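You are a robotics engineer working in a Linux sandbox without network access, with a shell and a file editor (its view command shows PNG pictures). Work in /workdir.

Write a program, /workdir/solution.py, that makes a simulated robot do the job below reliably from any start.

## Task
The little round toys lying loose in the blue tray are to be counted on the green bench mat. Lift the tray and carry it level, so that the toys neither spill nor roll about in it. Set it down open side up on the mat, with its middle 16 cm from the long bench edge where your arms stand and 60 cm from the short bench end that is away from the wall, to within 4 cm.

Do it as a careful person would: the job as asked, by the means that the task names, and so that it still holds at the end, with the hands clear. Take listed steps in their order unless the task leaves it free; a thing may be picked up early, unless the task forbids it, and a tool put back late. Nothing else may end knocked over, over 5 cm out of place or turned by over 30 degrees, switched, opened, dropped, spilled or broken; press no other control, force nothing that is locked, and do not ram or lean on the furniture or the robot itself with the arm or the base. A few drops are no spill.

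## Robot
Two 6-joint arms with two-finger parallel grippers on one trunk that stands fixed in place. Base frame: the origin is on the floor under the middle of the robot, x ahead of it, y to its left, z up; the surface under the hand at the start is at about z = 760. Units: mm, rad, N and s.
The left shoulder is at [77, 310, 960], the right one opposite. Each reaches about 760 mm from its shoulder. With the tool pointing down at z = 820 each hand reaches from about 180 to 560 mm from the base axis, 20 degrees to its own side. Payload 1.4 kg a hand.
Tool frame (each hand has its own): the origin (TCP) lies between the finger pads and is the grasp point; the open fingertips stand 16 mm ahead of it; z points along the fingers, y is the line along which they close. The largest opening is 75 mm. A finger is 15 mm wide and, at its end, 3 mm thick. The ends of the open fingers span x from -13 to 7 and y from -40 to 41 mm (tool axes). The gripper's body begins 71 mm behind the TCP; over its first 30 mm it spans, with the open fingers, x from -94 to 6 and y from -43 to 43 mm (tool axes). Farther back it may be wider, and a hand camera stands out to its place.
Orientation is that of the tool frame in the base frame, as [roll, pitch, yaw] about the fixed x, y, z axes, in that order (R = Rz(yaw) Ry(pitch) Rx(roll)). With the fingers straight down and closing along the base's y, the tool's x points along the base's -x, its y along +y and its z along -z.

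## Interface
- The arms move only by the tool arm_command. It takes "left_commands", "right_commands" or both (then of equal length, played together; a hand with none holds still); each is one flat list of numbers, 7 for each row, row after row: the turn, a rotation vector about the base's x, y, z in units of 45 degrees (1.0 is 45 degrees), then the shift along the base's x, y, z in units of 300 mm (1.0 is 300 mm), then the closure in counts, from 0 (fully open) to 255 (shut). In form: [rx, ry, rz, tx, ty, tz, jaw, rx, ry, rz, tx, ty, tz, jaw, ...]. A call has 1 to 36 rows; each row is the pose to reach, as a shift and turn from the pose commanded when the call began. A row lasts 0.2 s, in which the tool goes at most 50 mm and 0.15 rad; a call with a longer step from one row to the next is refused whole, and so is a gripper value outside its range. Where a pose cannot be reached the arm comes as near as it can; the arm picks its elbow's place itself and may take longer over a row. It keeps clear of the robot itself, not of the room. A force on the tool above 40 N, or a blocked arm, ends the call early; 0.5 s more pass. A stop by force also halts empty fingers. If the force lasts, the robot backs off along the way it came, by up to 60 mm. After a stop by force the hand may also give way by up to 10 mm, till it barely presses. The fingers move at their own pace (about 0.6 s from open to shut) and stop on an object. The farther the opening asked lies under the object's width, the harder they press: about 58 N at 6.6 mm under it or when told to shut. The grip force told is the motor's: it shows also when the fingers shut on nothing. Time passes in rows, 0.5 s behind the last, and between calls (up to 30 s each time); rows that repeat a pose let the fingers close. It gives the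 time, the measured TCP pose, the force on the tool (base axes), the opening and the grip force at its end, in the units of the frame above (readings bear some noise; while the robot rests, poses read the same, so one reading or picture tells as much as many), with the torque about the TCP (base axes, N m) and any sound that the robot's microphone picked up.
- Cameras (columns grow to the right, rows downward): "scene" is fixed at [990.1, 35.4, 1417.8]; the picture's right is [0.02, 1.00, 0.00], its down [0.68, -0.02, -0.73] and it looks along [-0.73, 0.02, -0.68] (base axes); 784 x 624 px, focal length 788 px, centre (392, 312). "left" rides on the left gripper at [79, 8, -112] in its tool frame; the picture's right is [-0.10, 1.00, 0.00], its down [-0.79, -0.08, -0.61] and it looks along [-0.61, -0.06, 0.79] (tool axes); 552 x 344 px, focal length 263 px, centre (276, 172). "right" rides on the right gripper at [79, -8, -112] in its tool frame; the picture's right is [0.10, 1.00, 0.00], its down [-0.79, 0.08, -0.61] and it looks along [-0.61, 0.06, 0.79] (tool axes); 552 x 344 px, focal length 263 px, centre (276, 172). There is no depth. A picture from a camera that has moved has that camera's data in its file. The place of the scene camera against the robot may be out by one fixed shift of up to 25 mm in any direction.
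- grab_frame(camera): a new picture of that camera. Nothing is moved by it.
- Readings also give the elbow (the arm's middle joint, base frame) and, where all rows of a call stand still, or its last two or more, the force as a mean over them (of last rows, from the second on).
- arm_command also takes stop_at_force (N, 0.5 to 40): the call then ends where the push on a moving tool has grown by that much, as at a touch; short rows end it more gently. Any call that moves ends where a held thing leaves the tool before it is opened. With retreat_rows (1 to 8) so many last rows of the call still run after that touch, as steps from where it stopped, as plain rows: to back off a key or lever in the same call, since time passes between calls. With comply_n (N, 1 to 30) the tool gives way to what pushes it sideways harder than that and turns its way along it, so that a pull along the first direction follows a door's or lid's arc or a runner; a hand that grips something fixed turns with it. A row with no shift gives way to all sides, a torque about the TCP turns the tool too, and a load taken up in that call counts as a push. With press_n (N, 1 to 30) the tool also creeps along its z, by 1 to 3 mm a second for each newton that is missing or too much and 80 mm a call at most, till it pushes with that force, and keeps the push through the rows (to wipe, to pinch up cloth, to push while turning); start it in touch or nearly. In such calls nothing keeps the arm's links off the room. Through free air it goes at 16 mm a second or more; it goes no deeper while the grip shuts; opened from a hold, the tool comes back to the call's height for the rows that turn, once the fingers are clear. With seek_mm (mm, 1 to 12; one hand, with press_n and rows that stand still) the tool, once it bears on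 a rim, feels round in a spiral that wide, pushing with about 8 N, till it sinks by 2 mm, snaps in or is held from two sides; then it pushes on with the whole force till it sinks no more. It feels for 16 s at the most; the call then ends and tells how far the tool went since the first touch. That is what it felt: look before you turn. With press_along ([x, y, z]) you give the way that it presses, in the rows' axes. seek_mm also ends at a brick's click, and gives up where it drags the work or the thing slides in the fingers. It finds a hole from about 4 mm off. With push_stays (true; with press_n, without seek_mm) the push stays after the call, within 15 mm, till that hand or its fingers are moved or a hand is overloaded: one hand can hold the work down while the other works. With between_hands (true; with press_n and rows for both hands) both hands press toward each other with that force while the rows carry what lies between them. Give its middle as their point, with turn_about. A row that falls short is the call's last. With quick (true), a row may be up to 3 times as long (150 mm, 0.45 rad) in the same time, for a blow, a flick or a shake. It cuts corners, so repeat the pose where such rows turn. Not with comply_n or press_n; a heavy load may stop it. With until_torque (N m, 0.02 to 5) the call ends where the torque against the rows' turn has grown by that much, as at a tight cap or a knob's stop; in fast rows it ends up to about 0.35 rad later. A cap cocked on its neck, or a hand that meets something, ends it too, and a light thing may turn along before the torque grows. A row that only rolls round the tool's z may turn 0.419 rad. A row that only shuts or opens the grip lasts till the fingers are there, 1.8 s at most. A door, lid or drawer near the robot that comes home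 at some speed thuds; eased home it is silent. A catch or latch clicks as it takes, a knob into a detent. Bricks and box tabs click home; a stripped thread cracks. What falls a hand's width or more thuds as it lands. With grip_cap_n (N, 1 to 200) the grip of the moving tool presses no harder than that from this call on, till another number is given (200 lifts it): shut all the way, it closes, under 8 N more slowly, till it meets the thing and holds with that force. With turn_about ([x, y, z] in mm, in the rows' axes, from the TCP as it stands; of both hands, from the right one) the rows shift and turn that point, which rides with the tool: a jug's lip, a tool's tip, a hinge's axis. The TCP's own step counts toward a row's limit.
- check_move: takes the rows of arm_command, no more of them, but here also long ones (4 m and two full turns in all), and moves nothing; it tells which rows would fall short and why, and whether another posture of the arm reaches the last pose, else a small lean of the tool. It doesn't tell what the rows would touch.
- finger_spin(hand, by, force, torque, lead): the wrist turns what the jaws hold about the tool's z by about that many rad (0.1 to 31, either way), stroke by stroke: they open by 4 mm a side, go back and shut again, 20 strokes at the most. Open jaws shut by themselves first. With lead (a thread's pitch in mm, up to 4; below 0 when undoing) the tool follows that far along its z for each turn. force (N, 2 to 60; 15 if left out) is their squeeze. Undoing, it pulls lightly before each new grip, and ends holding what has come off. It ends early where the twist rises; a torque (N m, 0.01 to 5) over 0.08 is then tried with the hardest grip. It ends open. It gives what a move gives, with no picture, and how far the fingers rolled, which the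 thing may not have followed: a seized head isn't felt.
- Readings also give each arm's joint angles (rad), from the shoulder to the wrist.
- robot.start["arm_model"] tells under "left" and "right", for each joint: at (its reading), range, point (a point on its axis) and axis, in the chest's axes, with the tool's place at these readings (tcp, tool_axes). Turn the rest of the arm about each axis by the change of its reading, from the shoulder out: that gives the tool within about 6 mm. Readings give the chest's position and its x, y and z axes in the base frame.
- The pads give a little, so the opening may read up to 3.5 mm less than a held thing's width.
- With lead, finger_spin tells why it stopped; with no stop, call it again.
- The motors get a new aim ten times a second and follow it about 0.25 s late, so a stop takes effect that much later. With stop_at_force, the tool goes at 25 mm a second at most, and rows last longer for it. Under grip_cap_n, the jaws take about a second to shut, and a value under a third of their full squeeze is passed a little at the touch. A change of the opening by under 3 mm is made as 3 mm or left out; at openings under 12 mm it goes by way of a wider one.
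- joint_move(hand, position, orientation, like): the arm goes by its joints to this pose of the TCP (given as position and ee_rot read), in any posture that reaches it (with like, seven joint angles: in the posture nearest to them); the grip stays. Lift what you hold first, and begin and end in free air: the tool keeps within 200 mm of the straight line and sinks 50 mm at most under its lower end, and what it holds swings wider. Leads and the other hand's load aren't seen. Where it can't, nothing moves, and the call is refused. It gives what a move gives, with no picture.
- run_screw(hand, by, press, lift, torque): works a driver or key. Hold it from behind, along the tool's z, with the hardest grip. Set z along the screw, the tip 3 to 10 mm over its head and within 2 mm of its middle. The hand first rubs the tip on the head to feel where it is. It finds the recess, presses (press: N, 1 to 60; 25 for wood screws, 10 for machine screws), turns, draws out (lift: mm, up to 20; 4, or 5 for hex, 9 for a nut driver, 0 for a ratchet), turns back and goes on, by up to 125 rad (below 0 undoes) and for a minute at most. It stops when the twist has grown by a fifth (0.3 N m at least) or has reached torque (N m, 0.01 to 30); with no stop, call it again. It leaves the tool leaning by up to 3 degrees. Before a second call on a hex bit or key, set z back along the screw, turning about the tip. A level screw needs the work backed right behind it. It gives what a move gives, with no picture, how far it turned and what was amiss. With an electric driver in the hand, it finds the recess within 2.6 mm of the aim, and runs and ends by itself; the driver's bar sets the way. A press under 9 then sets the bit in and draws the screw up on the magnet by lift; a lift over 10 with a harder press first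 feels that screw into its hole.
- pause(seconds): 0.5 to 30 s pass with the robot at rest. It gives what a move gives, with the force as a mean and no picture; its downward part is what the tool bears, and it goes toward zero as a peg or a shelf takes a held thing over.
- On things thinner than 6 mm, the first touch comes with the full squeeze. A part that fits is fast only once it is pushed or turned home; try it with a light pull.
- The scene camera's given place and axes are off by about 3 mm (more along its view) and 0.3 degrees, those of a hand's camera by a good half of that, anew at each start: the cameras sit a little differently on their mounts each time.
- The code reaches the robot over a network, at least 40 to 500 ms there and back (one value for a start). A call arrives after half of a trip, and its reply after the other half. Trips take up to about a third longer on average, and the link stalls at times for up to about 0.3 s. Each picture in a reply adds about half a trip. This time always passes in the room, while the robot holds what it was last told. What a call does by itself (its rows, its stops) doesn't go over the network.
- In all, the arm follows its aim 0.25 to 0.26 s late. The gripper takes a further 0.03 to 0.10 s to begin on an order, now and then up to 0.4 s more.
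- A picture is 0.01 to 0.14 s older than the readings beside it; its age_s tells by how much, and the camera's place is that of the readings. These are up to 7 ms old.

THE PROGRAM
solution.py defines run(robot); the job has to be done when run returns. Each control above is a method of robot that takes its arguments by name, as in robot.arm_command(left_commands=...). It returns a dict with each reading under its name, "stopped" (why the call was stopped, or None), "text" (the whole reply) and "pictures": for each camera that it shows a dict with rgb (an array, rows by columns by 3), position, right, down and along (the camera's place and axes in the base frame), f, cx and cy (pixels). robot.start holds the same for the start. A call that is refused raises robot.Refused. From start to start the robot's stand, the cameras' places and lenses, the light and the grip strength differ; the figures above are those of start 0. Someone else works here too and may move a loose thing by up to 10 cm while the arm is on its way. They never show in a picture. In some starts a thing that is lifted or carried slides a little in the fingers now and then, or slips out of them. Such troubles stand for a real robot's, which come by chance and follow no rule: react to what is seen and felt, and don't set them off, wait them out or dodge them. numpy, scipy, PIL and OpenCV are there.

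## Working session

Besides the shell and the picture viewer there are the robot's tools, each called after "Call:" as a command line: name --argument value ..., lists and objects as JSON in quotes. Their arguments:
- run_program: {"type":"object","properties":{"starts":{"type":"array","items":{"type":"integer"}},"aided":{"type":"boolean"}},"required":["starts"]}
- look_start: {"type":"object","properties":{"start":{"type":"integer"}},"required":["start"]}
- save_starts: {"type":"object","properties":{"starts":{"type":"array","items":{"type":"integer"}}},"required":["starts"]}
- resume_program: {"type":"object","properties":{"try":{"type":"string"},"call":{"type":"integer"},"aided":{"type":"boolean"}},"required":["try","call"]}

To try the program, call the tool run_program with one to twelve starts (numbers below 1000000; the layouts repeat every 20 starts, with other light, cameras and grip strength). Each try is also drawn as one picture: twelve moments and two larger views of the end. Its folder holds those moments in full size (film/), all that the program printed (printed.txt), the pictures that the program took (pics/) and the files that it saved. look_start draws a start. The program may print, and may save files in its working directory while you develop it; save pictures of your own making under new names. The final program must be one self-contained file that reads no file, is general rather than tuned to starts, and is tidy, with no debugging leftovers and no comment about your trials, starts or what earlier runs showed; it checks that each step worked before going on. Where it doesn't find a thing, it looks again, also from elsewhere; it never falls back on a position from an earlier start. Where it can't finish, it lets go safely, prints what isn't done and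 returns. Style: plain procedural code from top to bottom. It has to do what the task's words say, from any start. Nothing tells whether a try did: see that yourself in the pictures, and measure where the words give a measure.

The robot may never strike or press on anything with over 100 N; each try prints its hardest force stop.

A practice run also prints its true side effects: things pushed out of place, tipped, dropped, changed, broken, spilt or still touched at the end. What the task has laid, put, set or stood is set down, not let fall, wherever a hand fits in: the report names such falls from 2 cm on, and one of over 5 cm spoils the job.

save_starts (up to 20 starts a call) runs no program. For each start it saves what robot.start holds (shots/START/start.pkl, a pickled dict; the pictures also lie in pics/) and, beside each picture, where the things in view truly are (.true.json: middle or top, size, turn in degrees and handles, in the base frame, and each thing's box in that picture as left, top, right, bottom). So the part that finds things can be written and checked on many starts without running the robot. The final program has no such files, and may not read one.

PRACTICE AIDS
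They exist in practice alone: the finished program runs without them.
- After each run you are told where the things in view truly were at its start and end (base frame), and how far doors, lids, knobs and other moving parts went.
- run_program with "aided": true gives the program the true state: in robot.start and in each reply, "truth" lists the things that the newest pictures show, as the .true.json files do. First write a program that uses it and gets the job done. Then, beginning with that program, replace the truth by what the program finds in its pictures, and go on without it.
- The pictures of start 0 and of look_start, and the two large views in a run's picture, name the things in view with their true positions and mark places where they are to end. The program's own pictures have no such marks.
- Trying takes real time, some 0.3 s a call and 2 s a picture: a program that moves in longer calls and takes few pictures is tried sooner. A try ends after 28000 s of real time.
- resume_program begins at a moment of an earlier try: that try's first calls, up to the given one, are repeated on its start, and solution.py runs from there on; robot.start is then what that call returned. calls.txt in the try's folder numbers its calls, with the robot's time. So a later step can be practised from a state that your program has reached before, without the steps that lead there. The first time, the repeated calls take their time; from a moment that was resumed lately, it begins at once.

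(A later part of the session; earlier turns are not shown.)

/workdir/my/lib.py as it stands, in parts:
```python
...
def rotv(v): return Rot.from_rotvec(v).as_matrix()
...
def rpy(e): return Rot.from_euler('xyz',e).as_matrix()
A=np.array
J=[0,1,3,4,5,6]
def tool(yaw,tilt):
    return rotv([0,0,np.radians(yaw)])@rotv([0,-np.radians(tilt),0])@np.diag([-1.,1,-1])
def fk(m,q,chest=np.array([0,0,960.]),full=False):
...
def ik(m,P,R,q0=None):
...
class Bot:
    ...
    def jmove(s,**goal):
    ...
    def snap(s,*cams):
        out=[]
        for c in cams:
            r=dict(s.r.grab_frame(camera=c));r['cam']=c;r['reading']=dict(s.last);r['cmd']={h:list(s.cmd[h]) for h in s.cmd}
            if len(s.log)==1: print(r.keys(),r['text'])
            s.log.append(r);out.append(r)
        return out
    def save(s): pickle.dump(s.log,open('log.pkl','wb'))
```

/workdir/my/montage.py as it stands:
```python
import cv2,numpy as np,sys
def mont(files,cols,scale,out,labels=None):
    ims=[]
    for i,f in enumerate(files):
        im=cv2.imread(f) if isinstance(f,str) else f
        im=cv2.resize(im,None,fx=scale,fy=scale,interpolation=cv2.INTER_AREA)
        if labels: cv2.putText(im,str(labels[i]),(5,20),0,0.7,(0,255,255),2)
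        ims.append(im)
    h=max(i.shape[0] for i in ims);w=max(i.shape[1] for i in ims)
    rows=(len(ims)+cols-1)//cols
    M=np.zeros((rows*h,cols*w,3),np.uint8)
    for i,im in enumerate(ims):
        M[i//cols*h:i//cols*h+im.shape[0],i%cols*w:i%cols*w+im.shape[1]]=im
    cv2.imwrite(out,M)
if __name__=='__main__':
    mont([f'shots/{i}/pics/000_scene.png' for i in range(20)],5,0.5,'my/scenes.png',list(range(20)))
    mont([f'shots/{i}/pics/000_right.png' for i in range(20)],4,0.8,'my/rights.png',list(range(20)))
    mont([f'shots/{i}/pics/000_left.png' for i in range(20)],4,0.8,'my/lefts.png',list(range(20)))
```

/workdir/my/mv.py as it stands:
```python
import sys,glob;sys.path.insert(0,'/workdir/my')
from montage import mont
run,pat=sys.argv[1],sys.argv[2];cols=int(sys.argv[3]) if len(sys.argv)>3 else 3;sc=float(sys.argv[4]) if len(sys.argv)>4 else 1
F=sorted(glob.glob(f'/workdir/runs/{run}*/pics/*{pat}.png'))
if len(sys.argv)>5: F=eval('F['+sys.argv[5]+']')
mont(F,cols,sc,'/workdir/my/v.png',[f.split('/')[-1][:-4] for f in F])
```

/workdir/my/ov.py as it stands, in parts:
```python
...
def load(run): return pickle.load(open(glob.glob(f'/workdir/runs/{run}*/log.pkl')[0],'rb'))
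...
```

Call:
run_program --starts '[1]' --aided true

```text
start 1: the program ran to its end; ended at 46 s after 32 calls; force stops 0; side effects: none; picture: runs/005_start1/film.png
truly, at the start (base frame, mm): parts tray middle [566.0, 170.0, 785.0], turned -45.0 degrees; bench top [523.0, -240.0, 760.0], turned -135.0 degrees; light pen plug middle [274.0, -272.0, 767.0], turned -45.0 degrees; television plug middle [605.0, -143.0, 857.0], turned -123.0 degrees; power meter middle [624.0, -112.0, 809.0], turned -123.0 degrees; meter reset key middle [644.0, -118.0, 840.0], slid to -0.0 (shut 0.0, open 1.0); light pen middle [234.0, -368.0, 767.0], turned -135.0 degrees; meter mode key middle [657.0, -98.0, 840.0], slid to -0.0 (shut 0.0, open 1.0); phono plug middle [418.0, -389.0, 765.0], turned 74.0 degrees; television mains cord middle [329.0, -430.0, 791.0]; power adapter middle [673.0, -31.0, 811.0], turned -123.0 degrees; toy blob middle [580.0, 127.0, 777.0], turned -135.0 degrees; console reset button middle [508.0, -402.0, 831.0], slid to -0.0 (shut 0.0, open 3.0); console power switch middle [540.0, -403.0, 832.0], slid to 12.0 (shut 0.0, open 12.0); gamepad plug middle [627.0, -296.0, 791.0], turned 179.0 degrees; power board middle [685.0, -19.0, 777.0], turned -123.0 degrees
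truly, at the end (base frame, mm): parts tray middle [562.0, 168.0, 785.0], turned -47.0 degrees; bench top [523.0, -240.0, 760.0], turned -135.0 degrees; toy blob middle [549.0, 211.0, 777.0], turned -137.0 degrees; toy blob middle [575.0, 125.0, 777.0], turned -137.0 degrees; light pen plug middle [274.0, -272.0, 767.0], turned -45.0 degrees; power board switch middle [770.0, 112.0, 796.0], turned to 12.0 degrees (shut -12.0, open 12.0); television plug middle [605.0, -143.0, 857.0], turned -123.0 degrees; power adapter middle [673.0, -31.0, 811.0], turned -123.0 degrees; power board middle [685.0, -19.0, 777.0], turned -123.0 degrees; power meter middle [624.0, -112.0, 809.0], turned -123.0 degrees; meter reset key middle [644.0, -118.0, 840.0], slid to -0.0 (shut 0.0, open 1.0); light pen middle [234.0, -368.0, 767.0], turned -135.0 degrees; meter mode key middle [657.0, -98.0, 840.0], slid to -0.0 (shut 0.0, open 1.0); phono plug middle [418.0, -389.0, 765.0], turned 74.0 degrees; television mains cord middle [329.0, -430.0, 791.0]; console reset button middle [508.0, -402.0, 831.0], slid to -0.0 (shut 0.0, open 3.0)
truly, parts that move: meter reset key slides from 0 (shut) to 1 (open) mm: -0 at the start, -0 to -0 on the way, -0 at the end; meter mode key slides from 0 (shut) to 1 (open) mm: -0 at the start, -0 to -0 on the way, -0 at the end; console reset button slides from 0 (shut) to 3 (open) mm: -0 at the start, -0 to -0 on the way, -0 at the end; console power switch slides from 0 (shut) to 12 (open) mm: 12 at the start, 12 to 12 on the way, 12 at the end; power board switch turns from -12 (shut) to 12 (open) degrees: 12 at the start, 12 to 12 on the way, 12 at the end
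]), ('toy blob', [541.0, 217.0, 816.0], -137.0, 8, [800.0, 831.0]), ('toy blob', [566.0, 132.0, 806.0], -137.0, 8, [791.0, 822.0])]
26.6 None left [501. 232. 835.] [-4.2  1.8 -3. ] [-0.1  0.9 -0.4] [-6.5, 2.1, -1.9] [0.06, 0.11, -0.03] 3.6 []
    [('parts tray', [556.0, 174.0, 816.0], -47.0, 10, [774.0, 858.0]), ('toy blob', [542.0, 218.0, 814.0], -137.0, 10, [799.0, 830.0]), ('toy blob', [567.0, 133.0, 802.0], -137.0, 10, [786.0, 818.0])]
29.5 None left [501. 232. 836.] [-4.8  1.7 -2.3] [ 0.2  1.  -0.3] [-6.3, 1.9, -2.3] [0.07, 0.11, -0.05] 3.6 []
    [('parts tray', [554.0, 175.0, 814.0], -47.0, 12, [769.0, 858.0]), ('toy blob', [541.0, 218.0, 814.0], -137.0, 12, [797.0, 830.0]), ('toy blob', [565.0, 133.0, 798.0], -137.0, 12, [782.0, 814.0])]
32.6 None left [502. 232. 837.] [-3.8  1.8 -1.6] [-0.2  0.7 -0.1] [-5.3, 1.3, -1.2] [0.12, 0.14, -0.05] 3.6 []
    [('parts tray', [555.0, 176.0, 811.0], -47.0, 14, [763.0, 859.0]), ('toy blob', [542.0, 219.0, 812.0], -137.0, 14, [795.0, 829.0]), ('toy blob', [566.0, 135.0, 794.0], -137.0, 14, [777.0, 810.0])]
36.8 None left [498. 232. 826.] [ -7.4   2.  -12.6] [1.2 2.7 0.2] [5.5, -1.9, -2.5] [0.12, 0.12, 0.05] 3.6 []
    [('parts tray', [553.0, 172.0, 814.0], -47.0, 4, [781.0, 847.0]), ('toy blob', [539.0, 215.0, 808.0], -137.0, 4, [794.0, 823.0]), ('toy blob', [565.0, 129.0, 804.0], -137.0, 4, [790.0, 818.0])]
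40.6 None left [507. 229. 791.] [ 1.3 -1.5  7.3] [-0.  -0.5  0.1] [-2.4, 0.0, 1.1] [-0.03, -0.04, 0.0] 3.6 []
    [('parts tray', [562.0, 168.0, 785.0], -47.0, 0, [760.0, 810.0]), ('toy blob', [549.0, 211.0, 777.0], -137.0, 0, [764.0, 790.0]), ('toy blob', [575.0, 125.0, 777.0], -137.0, 0, [764.0, 790.0])]
    [('parts tray', [562.0, 168.0, 785.0], -47.0, 0, [760.0, 810.0]), ('toy blob', [549.0, 211.0, 777.0], -137.0, 0, [764.0, 790.0]), ('toy blob', [575.0, 125.0, 777.0], -137.0, 0, [764.0, 790.0])]
42.8 None left [507. 229. 789.] [ 1.5 -1.4  5.4] [-0.2 -0.4  0. ] [-2.1, -0.6, 0.8] [0.03, 0.02, 0.01] 30.7 []
45.6 None left [504. 229. 890.] [-2.6  0.4 -9.5] [ 0.2  1.2 -0.1] [0.3, 0.5, -1.7] [0.03, -0.02, 0.01] 30.7 []
    [('parts tray', [562.0, 168.0, 785.0], -47.0, 0, [760.0, 810.0]), ('toy blob', [549.0, 211.0, 777.0], -137.0, 0, [764.0, 790.0]), ('toy blob', [575.0, 125.0, 777.0], -137.0, 0, [764.0, 790.0])]
    [('parts tray', [562.0, 168.0, 785.0], -47.0, 0, [760.0, 810.0]), ('toy blob', [549.0, 211.0, 777.0], -137.0, 0, [764.0, 790.0]), ('toy blob', [575.0, 125.0, 777.0], -137.0, 0, [764.0, 790.0])]
```

```bash
cd /workdir; cut -c1-260 runs/005_start1/printed.txt | head -24; python3 my/mv.py 005 left 3 1 1:
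```

```text
3.4 None left [506. 227. 903.] [-0.6 -1.7  3.2] [-0.5 -0.3 -0.4] [-2.5, 0.4, 0.4] [-0.05, 0.0, -0.06] 31.4 []
5.5 None left [508. 228. 847.] [ 1.5 -1.4  6.6] [-0.5 -0.7 -0.3] [-1.8, 1.1, 1.5] [-0.02, 0.05, -0.05] 31.4 []
dict_keys(['stopped', 'text', 'taken', 'truth', 'pictures', 'cam', 'reading', 'cmd']) taken
    [('parts tray', [566.0, 170.0, 785.0], -45.0, 0, [760.0, 810.0]), ('toy blob', [552.0, 212.0, 777.0], -135.0, 0, [764.0, 790.0]), ('toy blob', [580.0, 127.0, 777.0], -135.0, 0, [764.0, 790.0])]
8.1 None left [509. 228. 790.] [ 3.3 -2.5  6.9] [-0.6 -0.8 -0.3] [0.3, 0.1, 2.2] [-0.03, 0.02, 0.03] 31.4 []
    [('parts tray', [566.0, 170.0, 785.0], -45.0, 0, [760.0, 810.0]), ('toy blob', [552.0, 212.0, 777.0], -135.0, 0, [764.0, 790.0]), ('toy blob', [580.0, 127.0, 777.0], -135.0, 0, [764.0, 790.0])]
10.1 None left [509. 228. 790.] [ 3.4 -2.   6.9] [-0.4 -0.9 -0.2] [-0.4, 0.3, 2.8] [0.06, 0.16, 0.02] 3.6 []
    [('parts tray', [564.0, 168.0, 785.0], -47.0, 0, [760.0, 810.0]), ('toy blob', [551.0, 211.0, 777.0], -137.0, 0, [764.0, 790.0]), ('toy blob', [577.0, 125.0, 777.0], -137.0, 0, [764.0, 790.0])]
    [('parts tray', [564.0, 168.0, 785.0], -47.0, 0, [760.0, 810.0]), ('toy blob', [551.0, 211.0, 777.0], -137.0, 0, [764.0, 790.0]), ('toy blob', [577.0, 125.0, 777.0], -137.0, 0, [764.0, 790.0])]
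14.1 None left [496. 231. 822.] [ -9.9   0.5 -16.2] [ 0.4  2.8 -0.2] [2.2, -0.3, -3.9] [0.0, 0.09, 0.02] 3.6 []
    [('parts tray', [550.0, 170.0, 811.0], -47.0, 4, [777.0, 845.0]), ('toy blob', [537.0, 214.0, 805.0], -137.0, 4, [790.0, 819.0]), ('toy blob', [562.0, 128.0, 802.0], -137.0, 4, [787.0, 816.0])]
    [('parts tray', [550.0, 170.0, 811.0], -47.0, 4, [777.0, 845.0]), ('toy blob', [537.0, 214.0, 805.0], -137.0, 4, [790.0, 819.0]), ('toy blob', [562.0, 128.0, 802.0], -137.0, 4, [787.0, 816.0])]
17.3 None left [500. 232. 834.] [-5.4  1.9 -3.9] [ 0.2  1.3 -0.1] [-1.6, 1.5, -0.7] [0.06, 0.08, 0.01] 3.6 []
    [('parts tray', [555.0, 173.0, 823.0], -47.0, 4, [789.0, 856.0]), ('toy blob', [542.0, 217.0, 817.0], -137.0, 4, [803.0, 831.0]), ('toy blob', [567.0, 131.0, 812.0], -137.0, 4, [798.0, 827.0])]
20.3 None left [500. 233. 836.] [-5.8  2.4 -2.7] [ 0.4  1.  -0.2] [-5.9, 1.6, -1.8] [0.07, 0.08, -0.02] 3.6 []
    [('parts tray', [555.0, 174.0, 821.0], -47.0, 6, [786.0, 857.0]), ('toy blob', [541.0, 218.0, 817.0], -137.0, 6, [802.0, 832.0]), ('toy blob', [567.0, 132.0, 810.0], -137.0, 6, [795.0, 824.0])]
23.5 None left [500. 232. 836.] [-5.   1.6 -2.5] [-0.1  1.1 -0.4] [-5.5, 1.2, -1.1] [0.01, 0.09, -0.02] 3.6 []
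    [('parts tray', [555.0, 174.0, 819.0], -47.0, 8, [780.0, 858.0]), ('toy blob', [541.0, 217.0, 816.0], -137.0, 8, [800.0, 831.0]), ('toy blob', [566.0, 132.0, 806.0], -137.0, 8, [791.0, 822.0])]
26.6 None left [501. 232. 835.] [-4.2  1.8 -3. ] [-0.1  0.9 -0.4] [-6.5, 2.1, -1.9] [0.06, 0.11, -0.03] 3.6 []
    [('parts tray', [556.0, 174.0, 816.0], -47.0, 10, [774.0, 858.0]), ('toy blob', [542.0, 218.0, 814.0], -137.0, 10, [799.0, 830.0]), ('toy blob', [567.0, 133.0, 802.0], -137.0, 10, [786.0, 818.0])]
29.5 None left [501. 232. 836.] [-4.8  1.7 -2.3] [ 0.2  1.  -0.3] [-6.3, 1.9, -2.3] [0.07, 0.11, -0.05] 3.6 []
    [('parts tray', [554.0, 175.0, 814.0], -47.0, 12, [769.0, 858.0]), ('toy blob', [541.0, 218.0, 814.0], -137.0, 12, [797.0, 830.0]), ('toy blob', [565.0, 133.0, 798.0], -137.0, 12, [782.0, 814.0])]
32.6 None left [502. 232. 837.] [-3.8  1.8 -1.6] [-0.2  0.7 -0.1] [-5.3, 1.3, -1.2] [0.12, 0.14, -0.05] 3.6 []
    [('parts tray', [555.0, 176.0, 811.0], -47.0, 14, [763.0, 859.0]), ('toy blob', [542.0, 219.0, 812.0], -137.0, 14, [795.0, 829.0]), ('toy blob', [566.0, 135.0, 794.0], -137.0, 14, [777.0, 810.0])]
```

View /workdir/my/v.png

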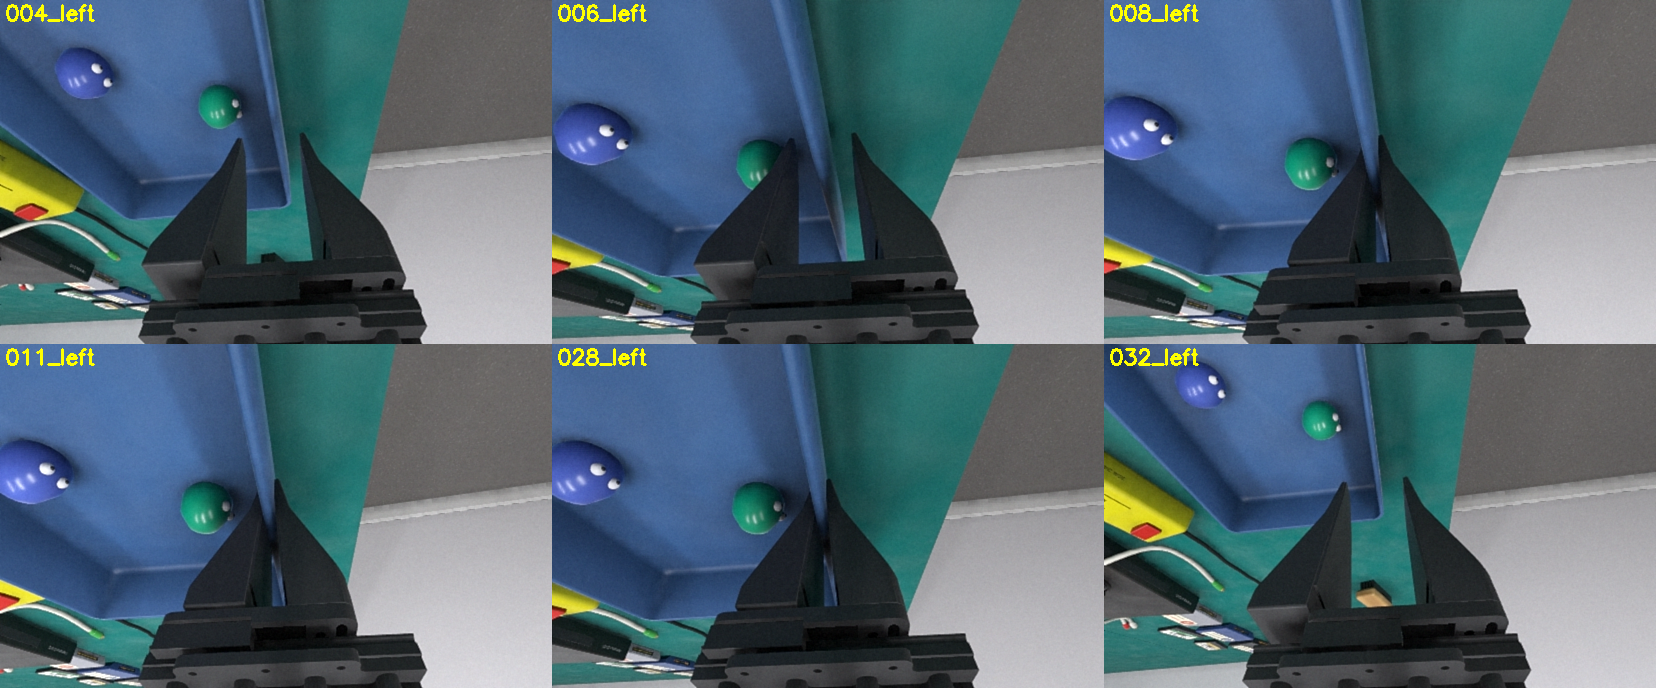

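View /workdir/runs/005_start1/film.png

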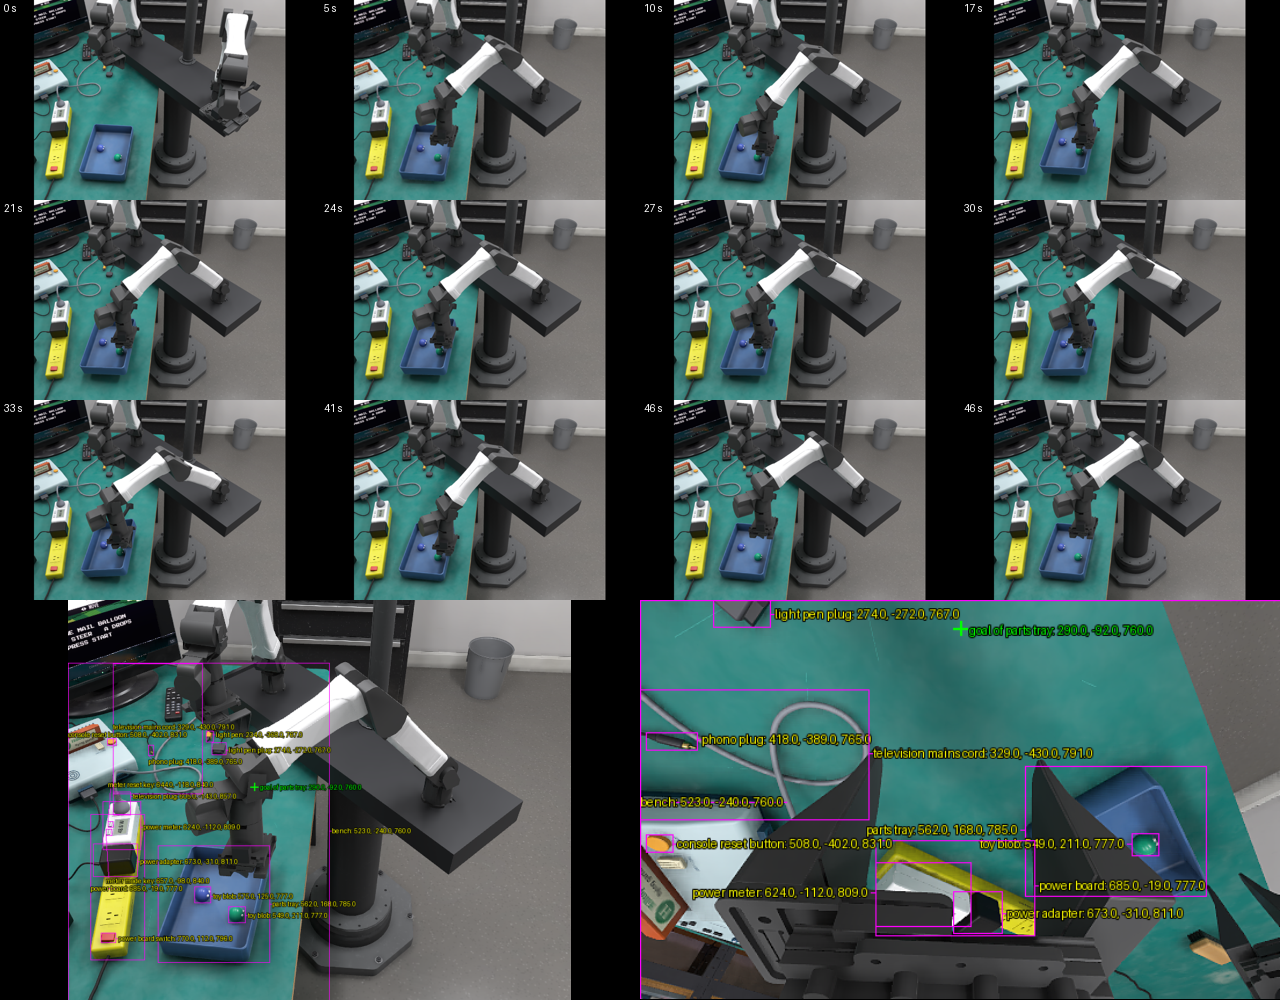

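```bash
cd /workdir; cat > my/col.py <<'E'
import sys;sys.path.insert(0,'/workdir/my')
from ov import *
import matplotlib
E
python3 -c "import matplotlib; print(matplotlib.__version__)"; cat > my/col.py <<'E'
import sys;sys.path.insert(0,'/workdir/my')
from ov import *
ims=[]
for i in range(20):
    d=pickle.load(open(f'shots/{i}/start.pkl','rb'))
    row=[]
    for c in ['scene','right','left']:
        im=cv2.GaussianBlur(d['pictures'][c]['rgb'].astype(np.float32),(0,0),1)+8
        x=np.log(im[...,2]/im[...,1]);y=np.log(np.maximum(im[...,1],im[...,2])/im[...,0])
        H,_,_=np.histogram2d(y.ravel(),x.ravel(),bins=[np.linspace(-.3,1.7,101),np.linspace(-.5,.8,131)])
        h=cv2.applyColorMap((np.log1p(H)/np.log(3000)*255).clip(0,255).astype(np.uint8),cv2.COLORMAP_INFERNO)
        h[:,50]=90;h[15]=90;h[:,70]=60;h[35]=60
        row.append(h)
    ims.append(np.hstack(row))
mont(ims,4,1.1,'my/v.png')
E
python3 my/col.py
```

```text
Traceback (most recent call last):
  File "<string>", line 1, in <module>
    import matplotlib; print(matplotlib.__version__)
    ^^^^^^^^^^^^^^^^^
ModuleNotFoundError: No module named 'matplotlib'
```

View /workdir/my/v.png

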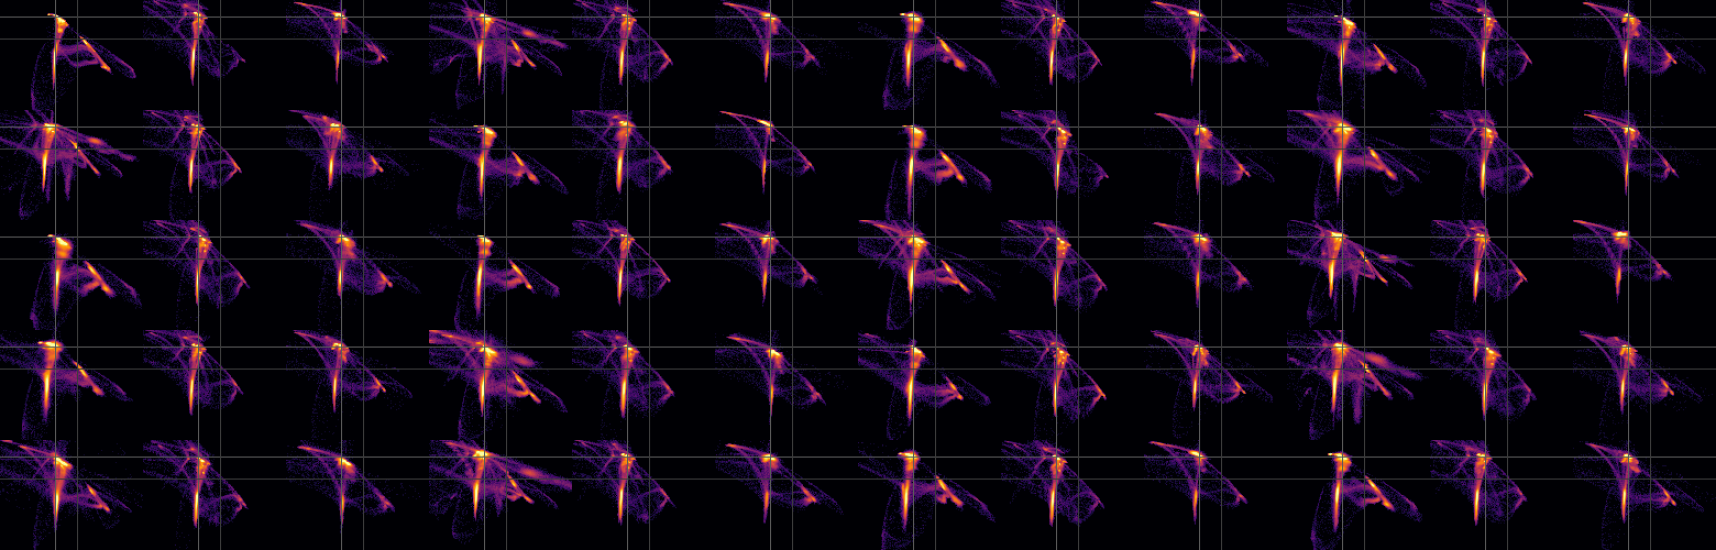

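```bash
cd /workdir; cat >> my/lib.py <<'E'
CAM={'left':(A([79,8,-112.]),A([-0.61,-0.06,0.79])),'right':(A([79,-8,-112.]),A([-0.61,0.06,0.79]))}
def look(cam_pos,target,yaw=None,up=12,roll=0):
    """tool pose with camera at cam_pos, target `up` degrees above the optical axis"""
    d=A(target,float)-cam_pos;az=np.degrees(np.arctan2(d[1],d[0]));el=np.degrees(np.arctan2(np.hypot(d[0],d[1]),-d[2]))
    R=tool(az,el+up-37.7)
    R=rotv(d/np.linalg.norm(d)*np.radians(roll))@R
    return A(cam_pos,float)-R@A([79,0,-112.]),R
E
cat > my/e3.py <<'E'
def plan(c):
    v=np.array([1,-1,0])/2**.5;u=np.array([1,1,0])/2**.5
    t=c+[0,0,785]
    L=[look(A([220,300,1100.]),t),look(A([300,150,1100.]),t),look(A([330,420,1060.]),t),look(t-120*u-90*v+[0,0,270],t,up=14),look(t-150*u-85*v+[0,0,190],t,up=12),
       (c-85*v-60*u+[0,0,900],tool(45,0)),(c-85*v-180*u+[0,0,880],tool(45,15)),(c-85*v-300*u+[0,0,870],tool(45,15)),(c-85*v-300*u+[0,0,900],tool(10,15)),look(A([260,330,1100.]),t,roll=50),look(A([260,330,1100.]),t,roll=-50),look(A([220,300,1100.]),t)]
    E=c-980*u
    R=[look(A([220,-170,1100.]),t),look(A([260,-230,1120.]),t),look(A([220,-300,1100.]),t),look(A([240,-230,1120.]),t,roll=40),look(A([240,-230,1120.]),t,roll=-40),
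       (A([250,-250,1000.]),tool(45,0)),(A([250,-350,1000.]),tool(-20,0)),(A([150,-460,1000.]),tool(-90,0)),(A([150,-460,1000.]),tool(-135,0)),(A([60,-500,1000.]),tool(-150,0)),(A([100,-500,920.]),tool(-135,0)),(A([150,-460,1000.]),tool(-110,10))]
    return L,R
def run(robot):
    b=Bot(robot)
    T={t['name']:t for t in robot.start['truth']}
    c=np.array(T['parts tray']['centre']);c[2]=0
    L,R=plan(c)
    for r in R:
        b.jmove(right=r);b.snap('right')
    for l in L:
        b.jmove(left=l);b.snap('left')
    b.save()
E
cat my/lib.py my/e3.py > solution.py; python3 - <<'E'
import sys,pickle;sys.path.insert(0,'/workdir')
from solution import *
M=pickle.load(open('/workdir/shots/1/start.pkl','rb'))['arm_model']
np.set_printoptions(precision=2,suppress=True,linewidth=200)
for c in [(566,170,0.),(636,99,0.)]:
  L,R=plan(A(c))
  for h,P in (('left',L),('right',R)):
    for p,r in P:
        q,e=ik(M[h],p,r);print(h,p.round(),q[J],round(e,1),fk(M[h],q,full=True)[2][4].round().tolist())
E
```

```text
left [ 330.  259. 1030.] [ 0.13 -0.19  1.81  1.12  1.48 -0.21] 0.0 [341.0, 264.0, 1215.0]
left [ 404.  158. 1011.] [0.39 0.34 1.28 1.29 1.68 0.45] 0.0 [441.0, 143.0, 1192.0]
left [412. 333. 993.] [-0.17  0.17  1.59  1.12  1.2  -0.94] 0.0 [428.0, 363.0, 1172.0]
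left [506. 161. 951.] [0.28 1.12 0.19 1.54 1.61 0.42] 30.9 [578.0, 153.0, 1134.0]
left [504. 153. 890.] [0.33 0.72 1.19 0.99 1.73 0.58] 0.0 [535.0, 139.0, 1072.0]
left [463. 188. 900.] [0.18 0.7  1.19 1.25 1.57 0.97] 0.0 [533.0, 212.0, 1066.0]
left [379. 103. 880.] [0.56 0.43 1.68 0.97 1.83 1.33] 0.0 [412.0, 82.0, 1054.0]
left [294.  18. 870.] [0.88 0.43 1.72 1.02 1.83 1.67] 0.0 [319.0, -13.0, 1041.0]
left [294.  18. 900.] [0.88 0.36 1.7  0.95 1.8  1.04] 0.0 [318.0, -12.0, 1077.0]
left [ 349.  264. 1020.] [ 0.41 -0.33  2.08  0.83  1.87 -0.89] 0.0 [298.0, 197.0, 1182.0]
left [ 365.  295. 1020.] [-0.3   0.13  1.63  1.25  0.96 -0.01] 0.0 [400.0, 404.0, 1166.0]
left [ 330.  259. 1030.] [ 0.13 -0.19  1.81  1.12  1.48 -0.21] 0.0 [341.0, 264.0, 1215.0]
right [ 310.  -82. 1045.] [ 0.71 -0.09  1.7   0.99  1.54 -0.06] 0.0 [300.0, -94.0, 1231.0]
right [ 336. -131. 1064.] [ 0.49 -0.06  1.59  1.12  1.36 -0.37] 0.0 [338.0, -152.0, 1248.0]
right [ 297. -196. 1056.] [ 0.27 -0.35  1.87  1.11  1.2  -0.57] 0.0 [293.0, -236.0, 1236.0]
right [ 329. -144. 1061.] [ 0.21 -0.    1.62  1.18  0.96 -0.01] 0.0 [381.0, -230.0, 1217.0]
right [ 306. -126. 1061.] [ 0.85 -0.32  1.92  0.89  1.83 -0.68] 0.0 [232.0, -105.0, 1228.0]
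right [ 250. -250. 1000.] [ 0.35 -0.14  1.87  1.4   1.57 -0.43] 0.0 [318.0, -205.0, 1166.0]
right [ 250. -350. 1000.] [-0.27 -0.12  1.86  1.4   1.57  0.07] 0.0 [329.0, -376.0, 1166.0]
right [ 150. -460. 1000.] [-1.16 -0.18  1.91  1.41  1.57  0.42] 0.0 [166.0, -540.0, 1166.0]
right [ 150. -460. 1000.] [-1.27 -0.27  1.98  1.43  1.57  1.08] 0.0 [131.0, -529.0, 1166.0]
right [  60. -500. 1000.] [-1.74 -0.18  1.91  1.41  1.57  0.88] 0.0 [15.0, -561.0, 1166.0]
right [ 100. -500.  920.] [-1.53 -0.13  2.18  1.08  1.57  0.82] 0.0 [70.0, -571.0, 1086.0]
right [ 150. -460. 1000.] [-1.12 -0.33  2.    1.35  1.7   0.8 ] 0.0 [162.0, -509.0, 1176.0]
left [ 332.  246. 1043.] [ 0.15 -0.26  1.84  1.06  1.42 -0.26] 0.0 [326.0, 260.0, 1228.0]
left [ 413.  133. 1025.] [0.46 0.3  1.29 1.18 1.68 0.29] 0.0 [427.0, 120.0, 1209.0]
left [ 417.  328. 1008.] [-0.2   0.13  1.61  1.08  1.1  -0.93] 0.0 [418.0, 374.0, 1185.0]
left [576.  90. 951.] [0.36 1.04 0.47 1.38 1.61 0.51] 59.5 [570.0, 108.0, 1108.0]
left [574.  82. 890.] [0.41 1.28 0.17 1.43 1.75 0.65] 23.3 [580.0, 76.0, 1066.0]
left [533. 117. 900.] [0.29 1.16 0.36 1.48 1.57 1.08] 58.0 [590.0, 141.0, 1071.0]
left [449.  32. 880.] [0.61 0.84 1.01 1.24 1.83 1.38] 0.0 [481.0, 9.0, 1054.0]
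left [364. -53. 870.] [0.86 0.84 1.06 1.27 1.83 1.65] 0.0 [389.0, -83.0, 1041.0]
left [364. -53. 900.] [0.86 0.77 1.06 1.18 1.8  1.02] 0.0 [389.0, -83.0, 1077.0]
left [ 352.  253. 1033.] [ 0.42 -0.42  2.14  0.74  1.83 -0.93] 0.0 [280.0, 202.0, 1193.0]
left [ 370.  283. 1033.] [-0.29  0.11  1.63  1.23  0.87 -0.07] 0.0 [397.0, 401.0, 1175.0]
left [ 332.  246. 1043.] [ 0.15 -0.26  1.84  1.06  1.42 -0.26] 0.0 [326.0, 260.0, 1228.0]
right [ 326. -101. 1047.] [ 0.65 -0.09  1.7   0.98  1.61  0.07] 0.0 [310.0, -108.0, 1232.0]
right [ 354. -148. 1064.] [ 0.44 -0.05  1.58  1.1   1.43 -0.24] 0.0 [350.0, -164.0, 1249.0]
right [ 313. -210. 1055.] [ 0.22 -0.33  1.87  1.06  1.27 -0.46] 0.0 [302.0, -245.0, 1236.0]
right [ 344. -163. 1061.] [ 0.15 -0.05  1.67  1.1   1.    0.13] 0.0 [377.0, -253.0, 1220.0]
right [ 325. -140. 1061.] [ 0.8  -0.25  1.87  0.91  1.91 -0.56] 0.0 [253.0, -102.0, 1227.0]
right [ 250. -250. 1000.] [ 0.35 -0.14  1.87  1.4   1.57 -0.43] 0.0 [318.0, -205.0, 1166.0]
right [ 250. -350. 1000.] [-0.27 -0.12  1.86  1.4   1.57  0.07] 0.0 [329.0, -376.0, 1166.0]
right [ 150. -460. 1000.] [-1.16 -0.18  1.91  1.41  1.57  0.42] 0.0 [166.0, -540.0, 1166.0]
right [ 150. -460. 1000.] [-1.27 -0.27  1.98  1.43  1.57  1.08] 0.0 [131.0, -529.0, 1166.0]
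right [  60. -500. 1000.] [-1.74 -0.18  1.91  1.41  1.57  0.88] 0.0 [15.0, -561.0, 1166.0]
right [ 100. -500.  920.] [-1.53 -0.13  2.18  1.08  1.57  0.82] 0.0 [70.0, -571.0, 1086.0]
right [ 150. -460. 1000.] [-1.12 -0.33  2.    1.35  1.7   0.8 ] 0.0 [162.0, -509.0, 1176.0]
```

```bash
cd /workdir; python3 - <<'E'
import sys;sys.path.insert(0,'/workdir/my')
from ov import *
L=load('004')
def tri(l):
    M0=0;b=0
    for k,x,y in l:
        p=L[k]['pictures']['right'];r=p['along']+p['right']*(x-p['cx'])/p['f']+p['down']*(y-p['cy'])/p['f'];r/=np.linalg.norm(r)
        M=np.eye(3)-np.outer(r,r);M0=M0+M;b=b+M@p['position']
    return np.linalg.solve(M0,b).round()
print(tri([(6,150,28),(8,198,92),(10,246,178),(12,332,182)]))
print(tri([(6,406,62),(8,448,128),(4,243,73),(10,520,184)]))
E
sed -i 's/look(t-120\*u-90\*v+\[0,0,270\],t,up=14),look(t-150\*u-85\*v+\[0,0,190\],t,up=12),/look(t-220*u-140*v+[0,0,270],t,up=14),look(t-220*u-120*v+[0,0,190],t,up=12),/; s/(c-85\*v-60\*u+\[0,0,900\],tool(45,0))/(c-85*v-90*u+[0,0,890],tool(45,12))/' my/e3.py; cat my/lib.py my/e3.py > solution.py
```

```text
[ 133. -635.  875.]
[ 567. -649.  847.]
```

```bash
cd /workdir; sed -i 's/A(\[150,-460,1000.\])/A([140,-445,1000.])/g; s/A(\[100,-500,920.\])/A([70,-495,930.])/' my/e3.py; cat my/lib.py my/e3.py > solution.py; sed -i 's/^        for h in paths: print(r\[.time.\]/        s.log.append(dict(r,cam=None,cmd={h:list(s.cmd[h]) for h in s.cmd},moved=list(paths)))\n        if VERBOSE or ex or r["stopped"]:\n          for h in paths: print(r["time"]/; s/^A=np.array$/A=np.array;VERBOSE=False/; /if len(s.log)==1: print/d' my/lib.py;  cat my/lib.py my/e3.py > solution.py; python3 -c "import solution"
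```

```text
(no output)
```

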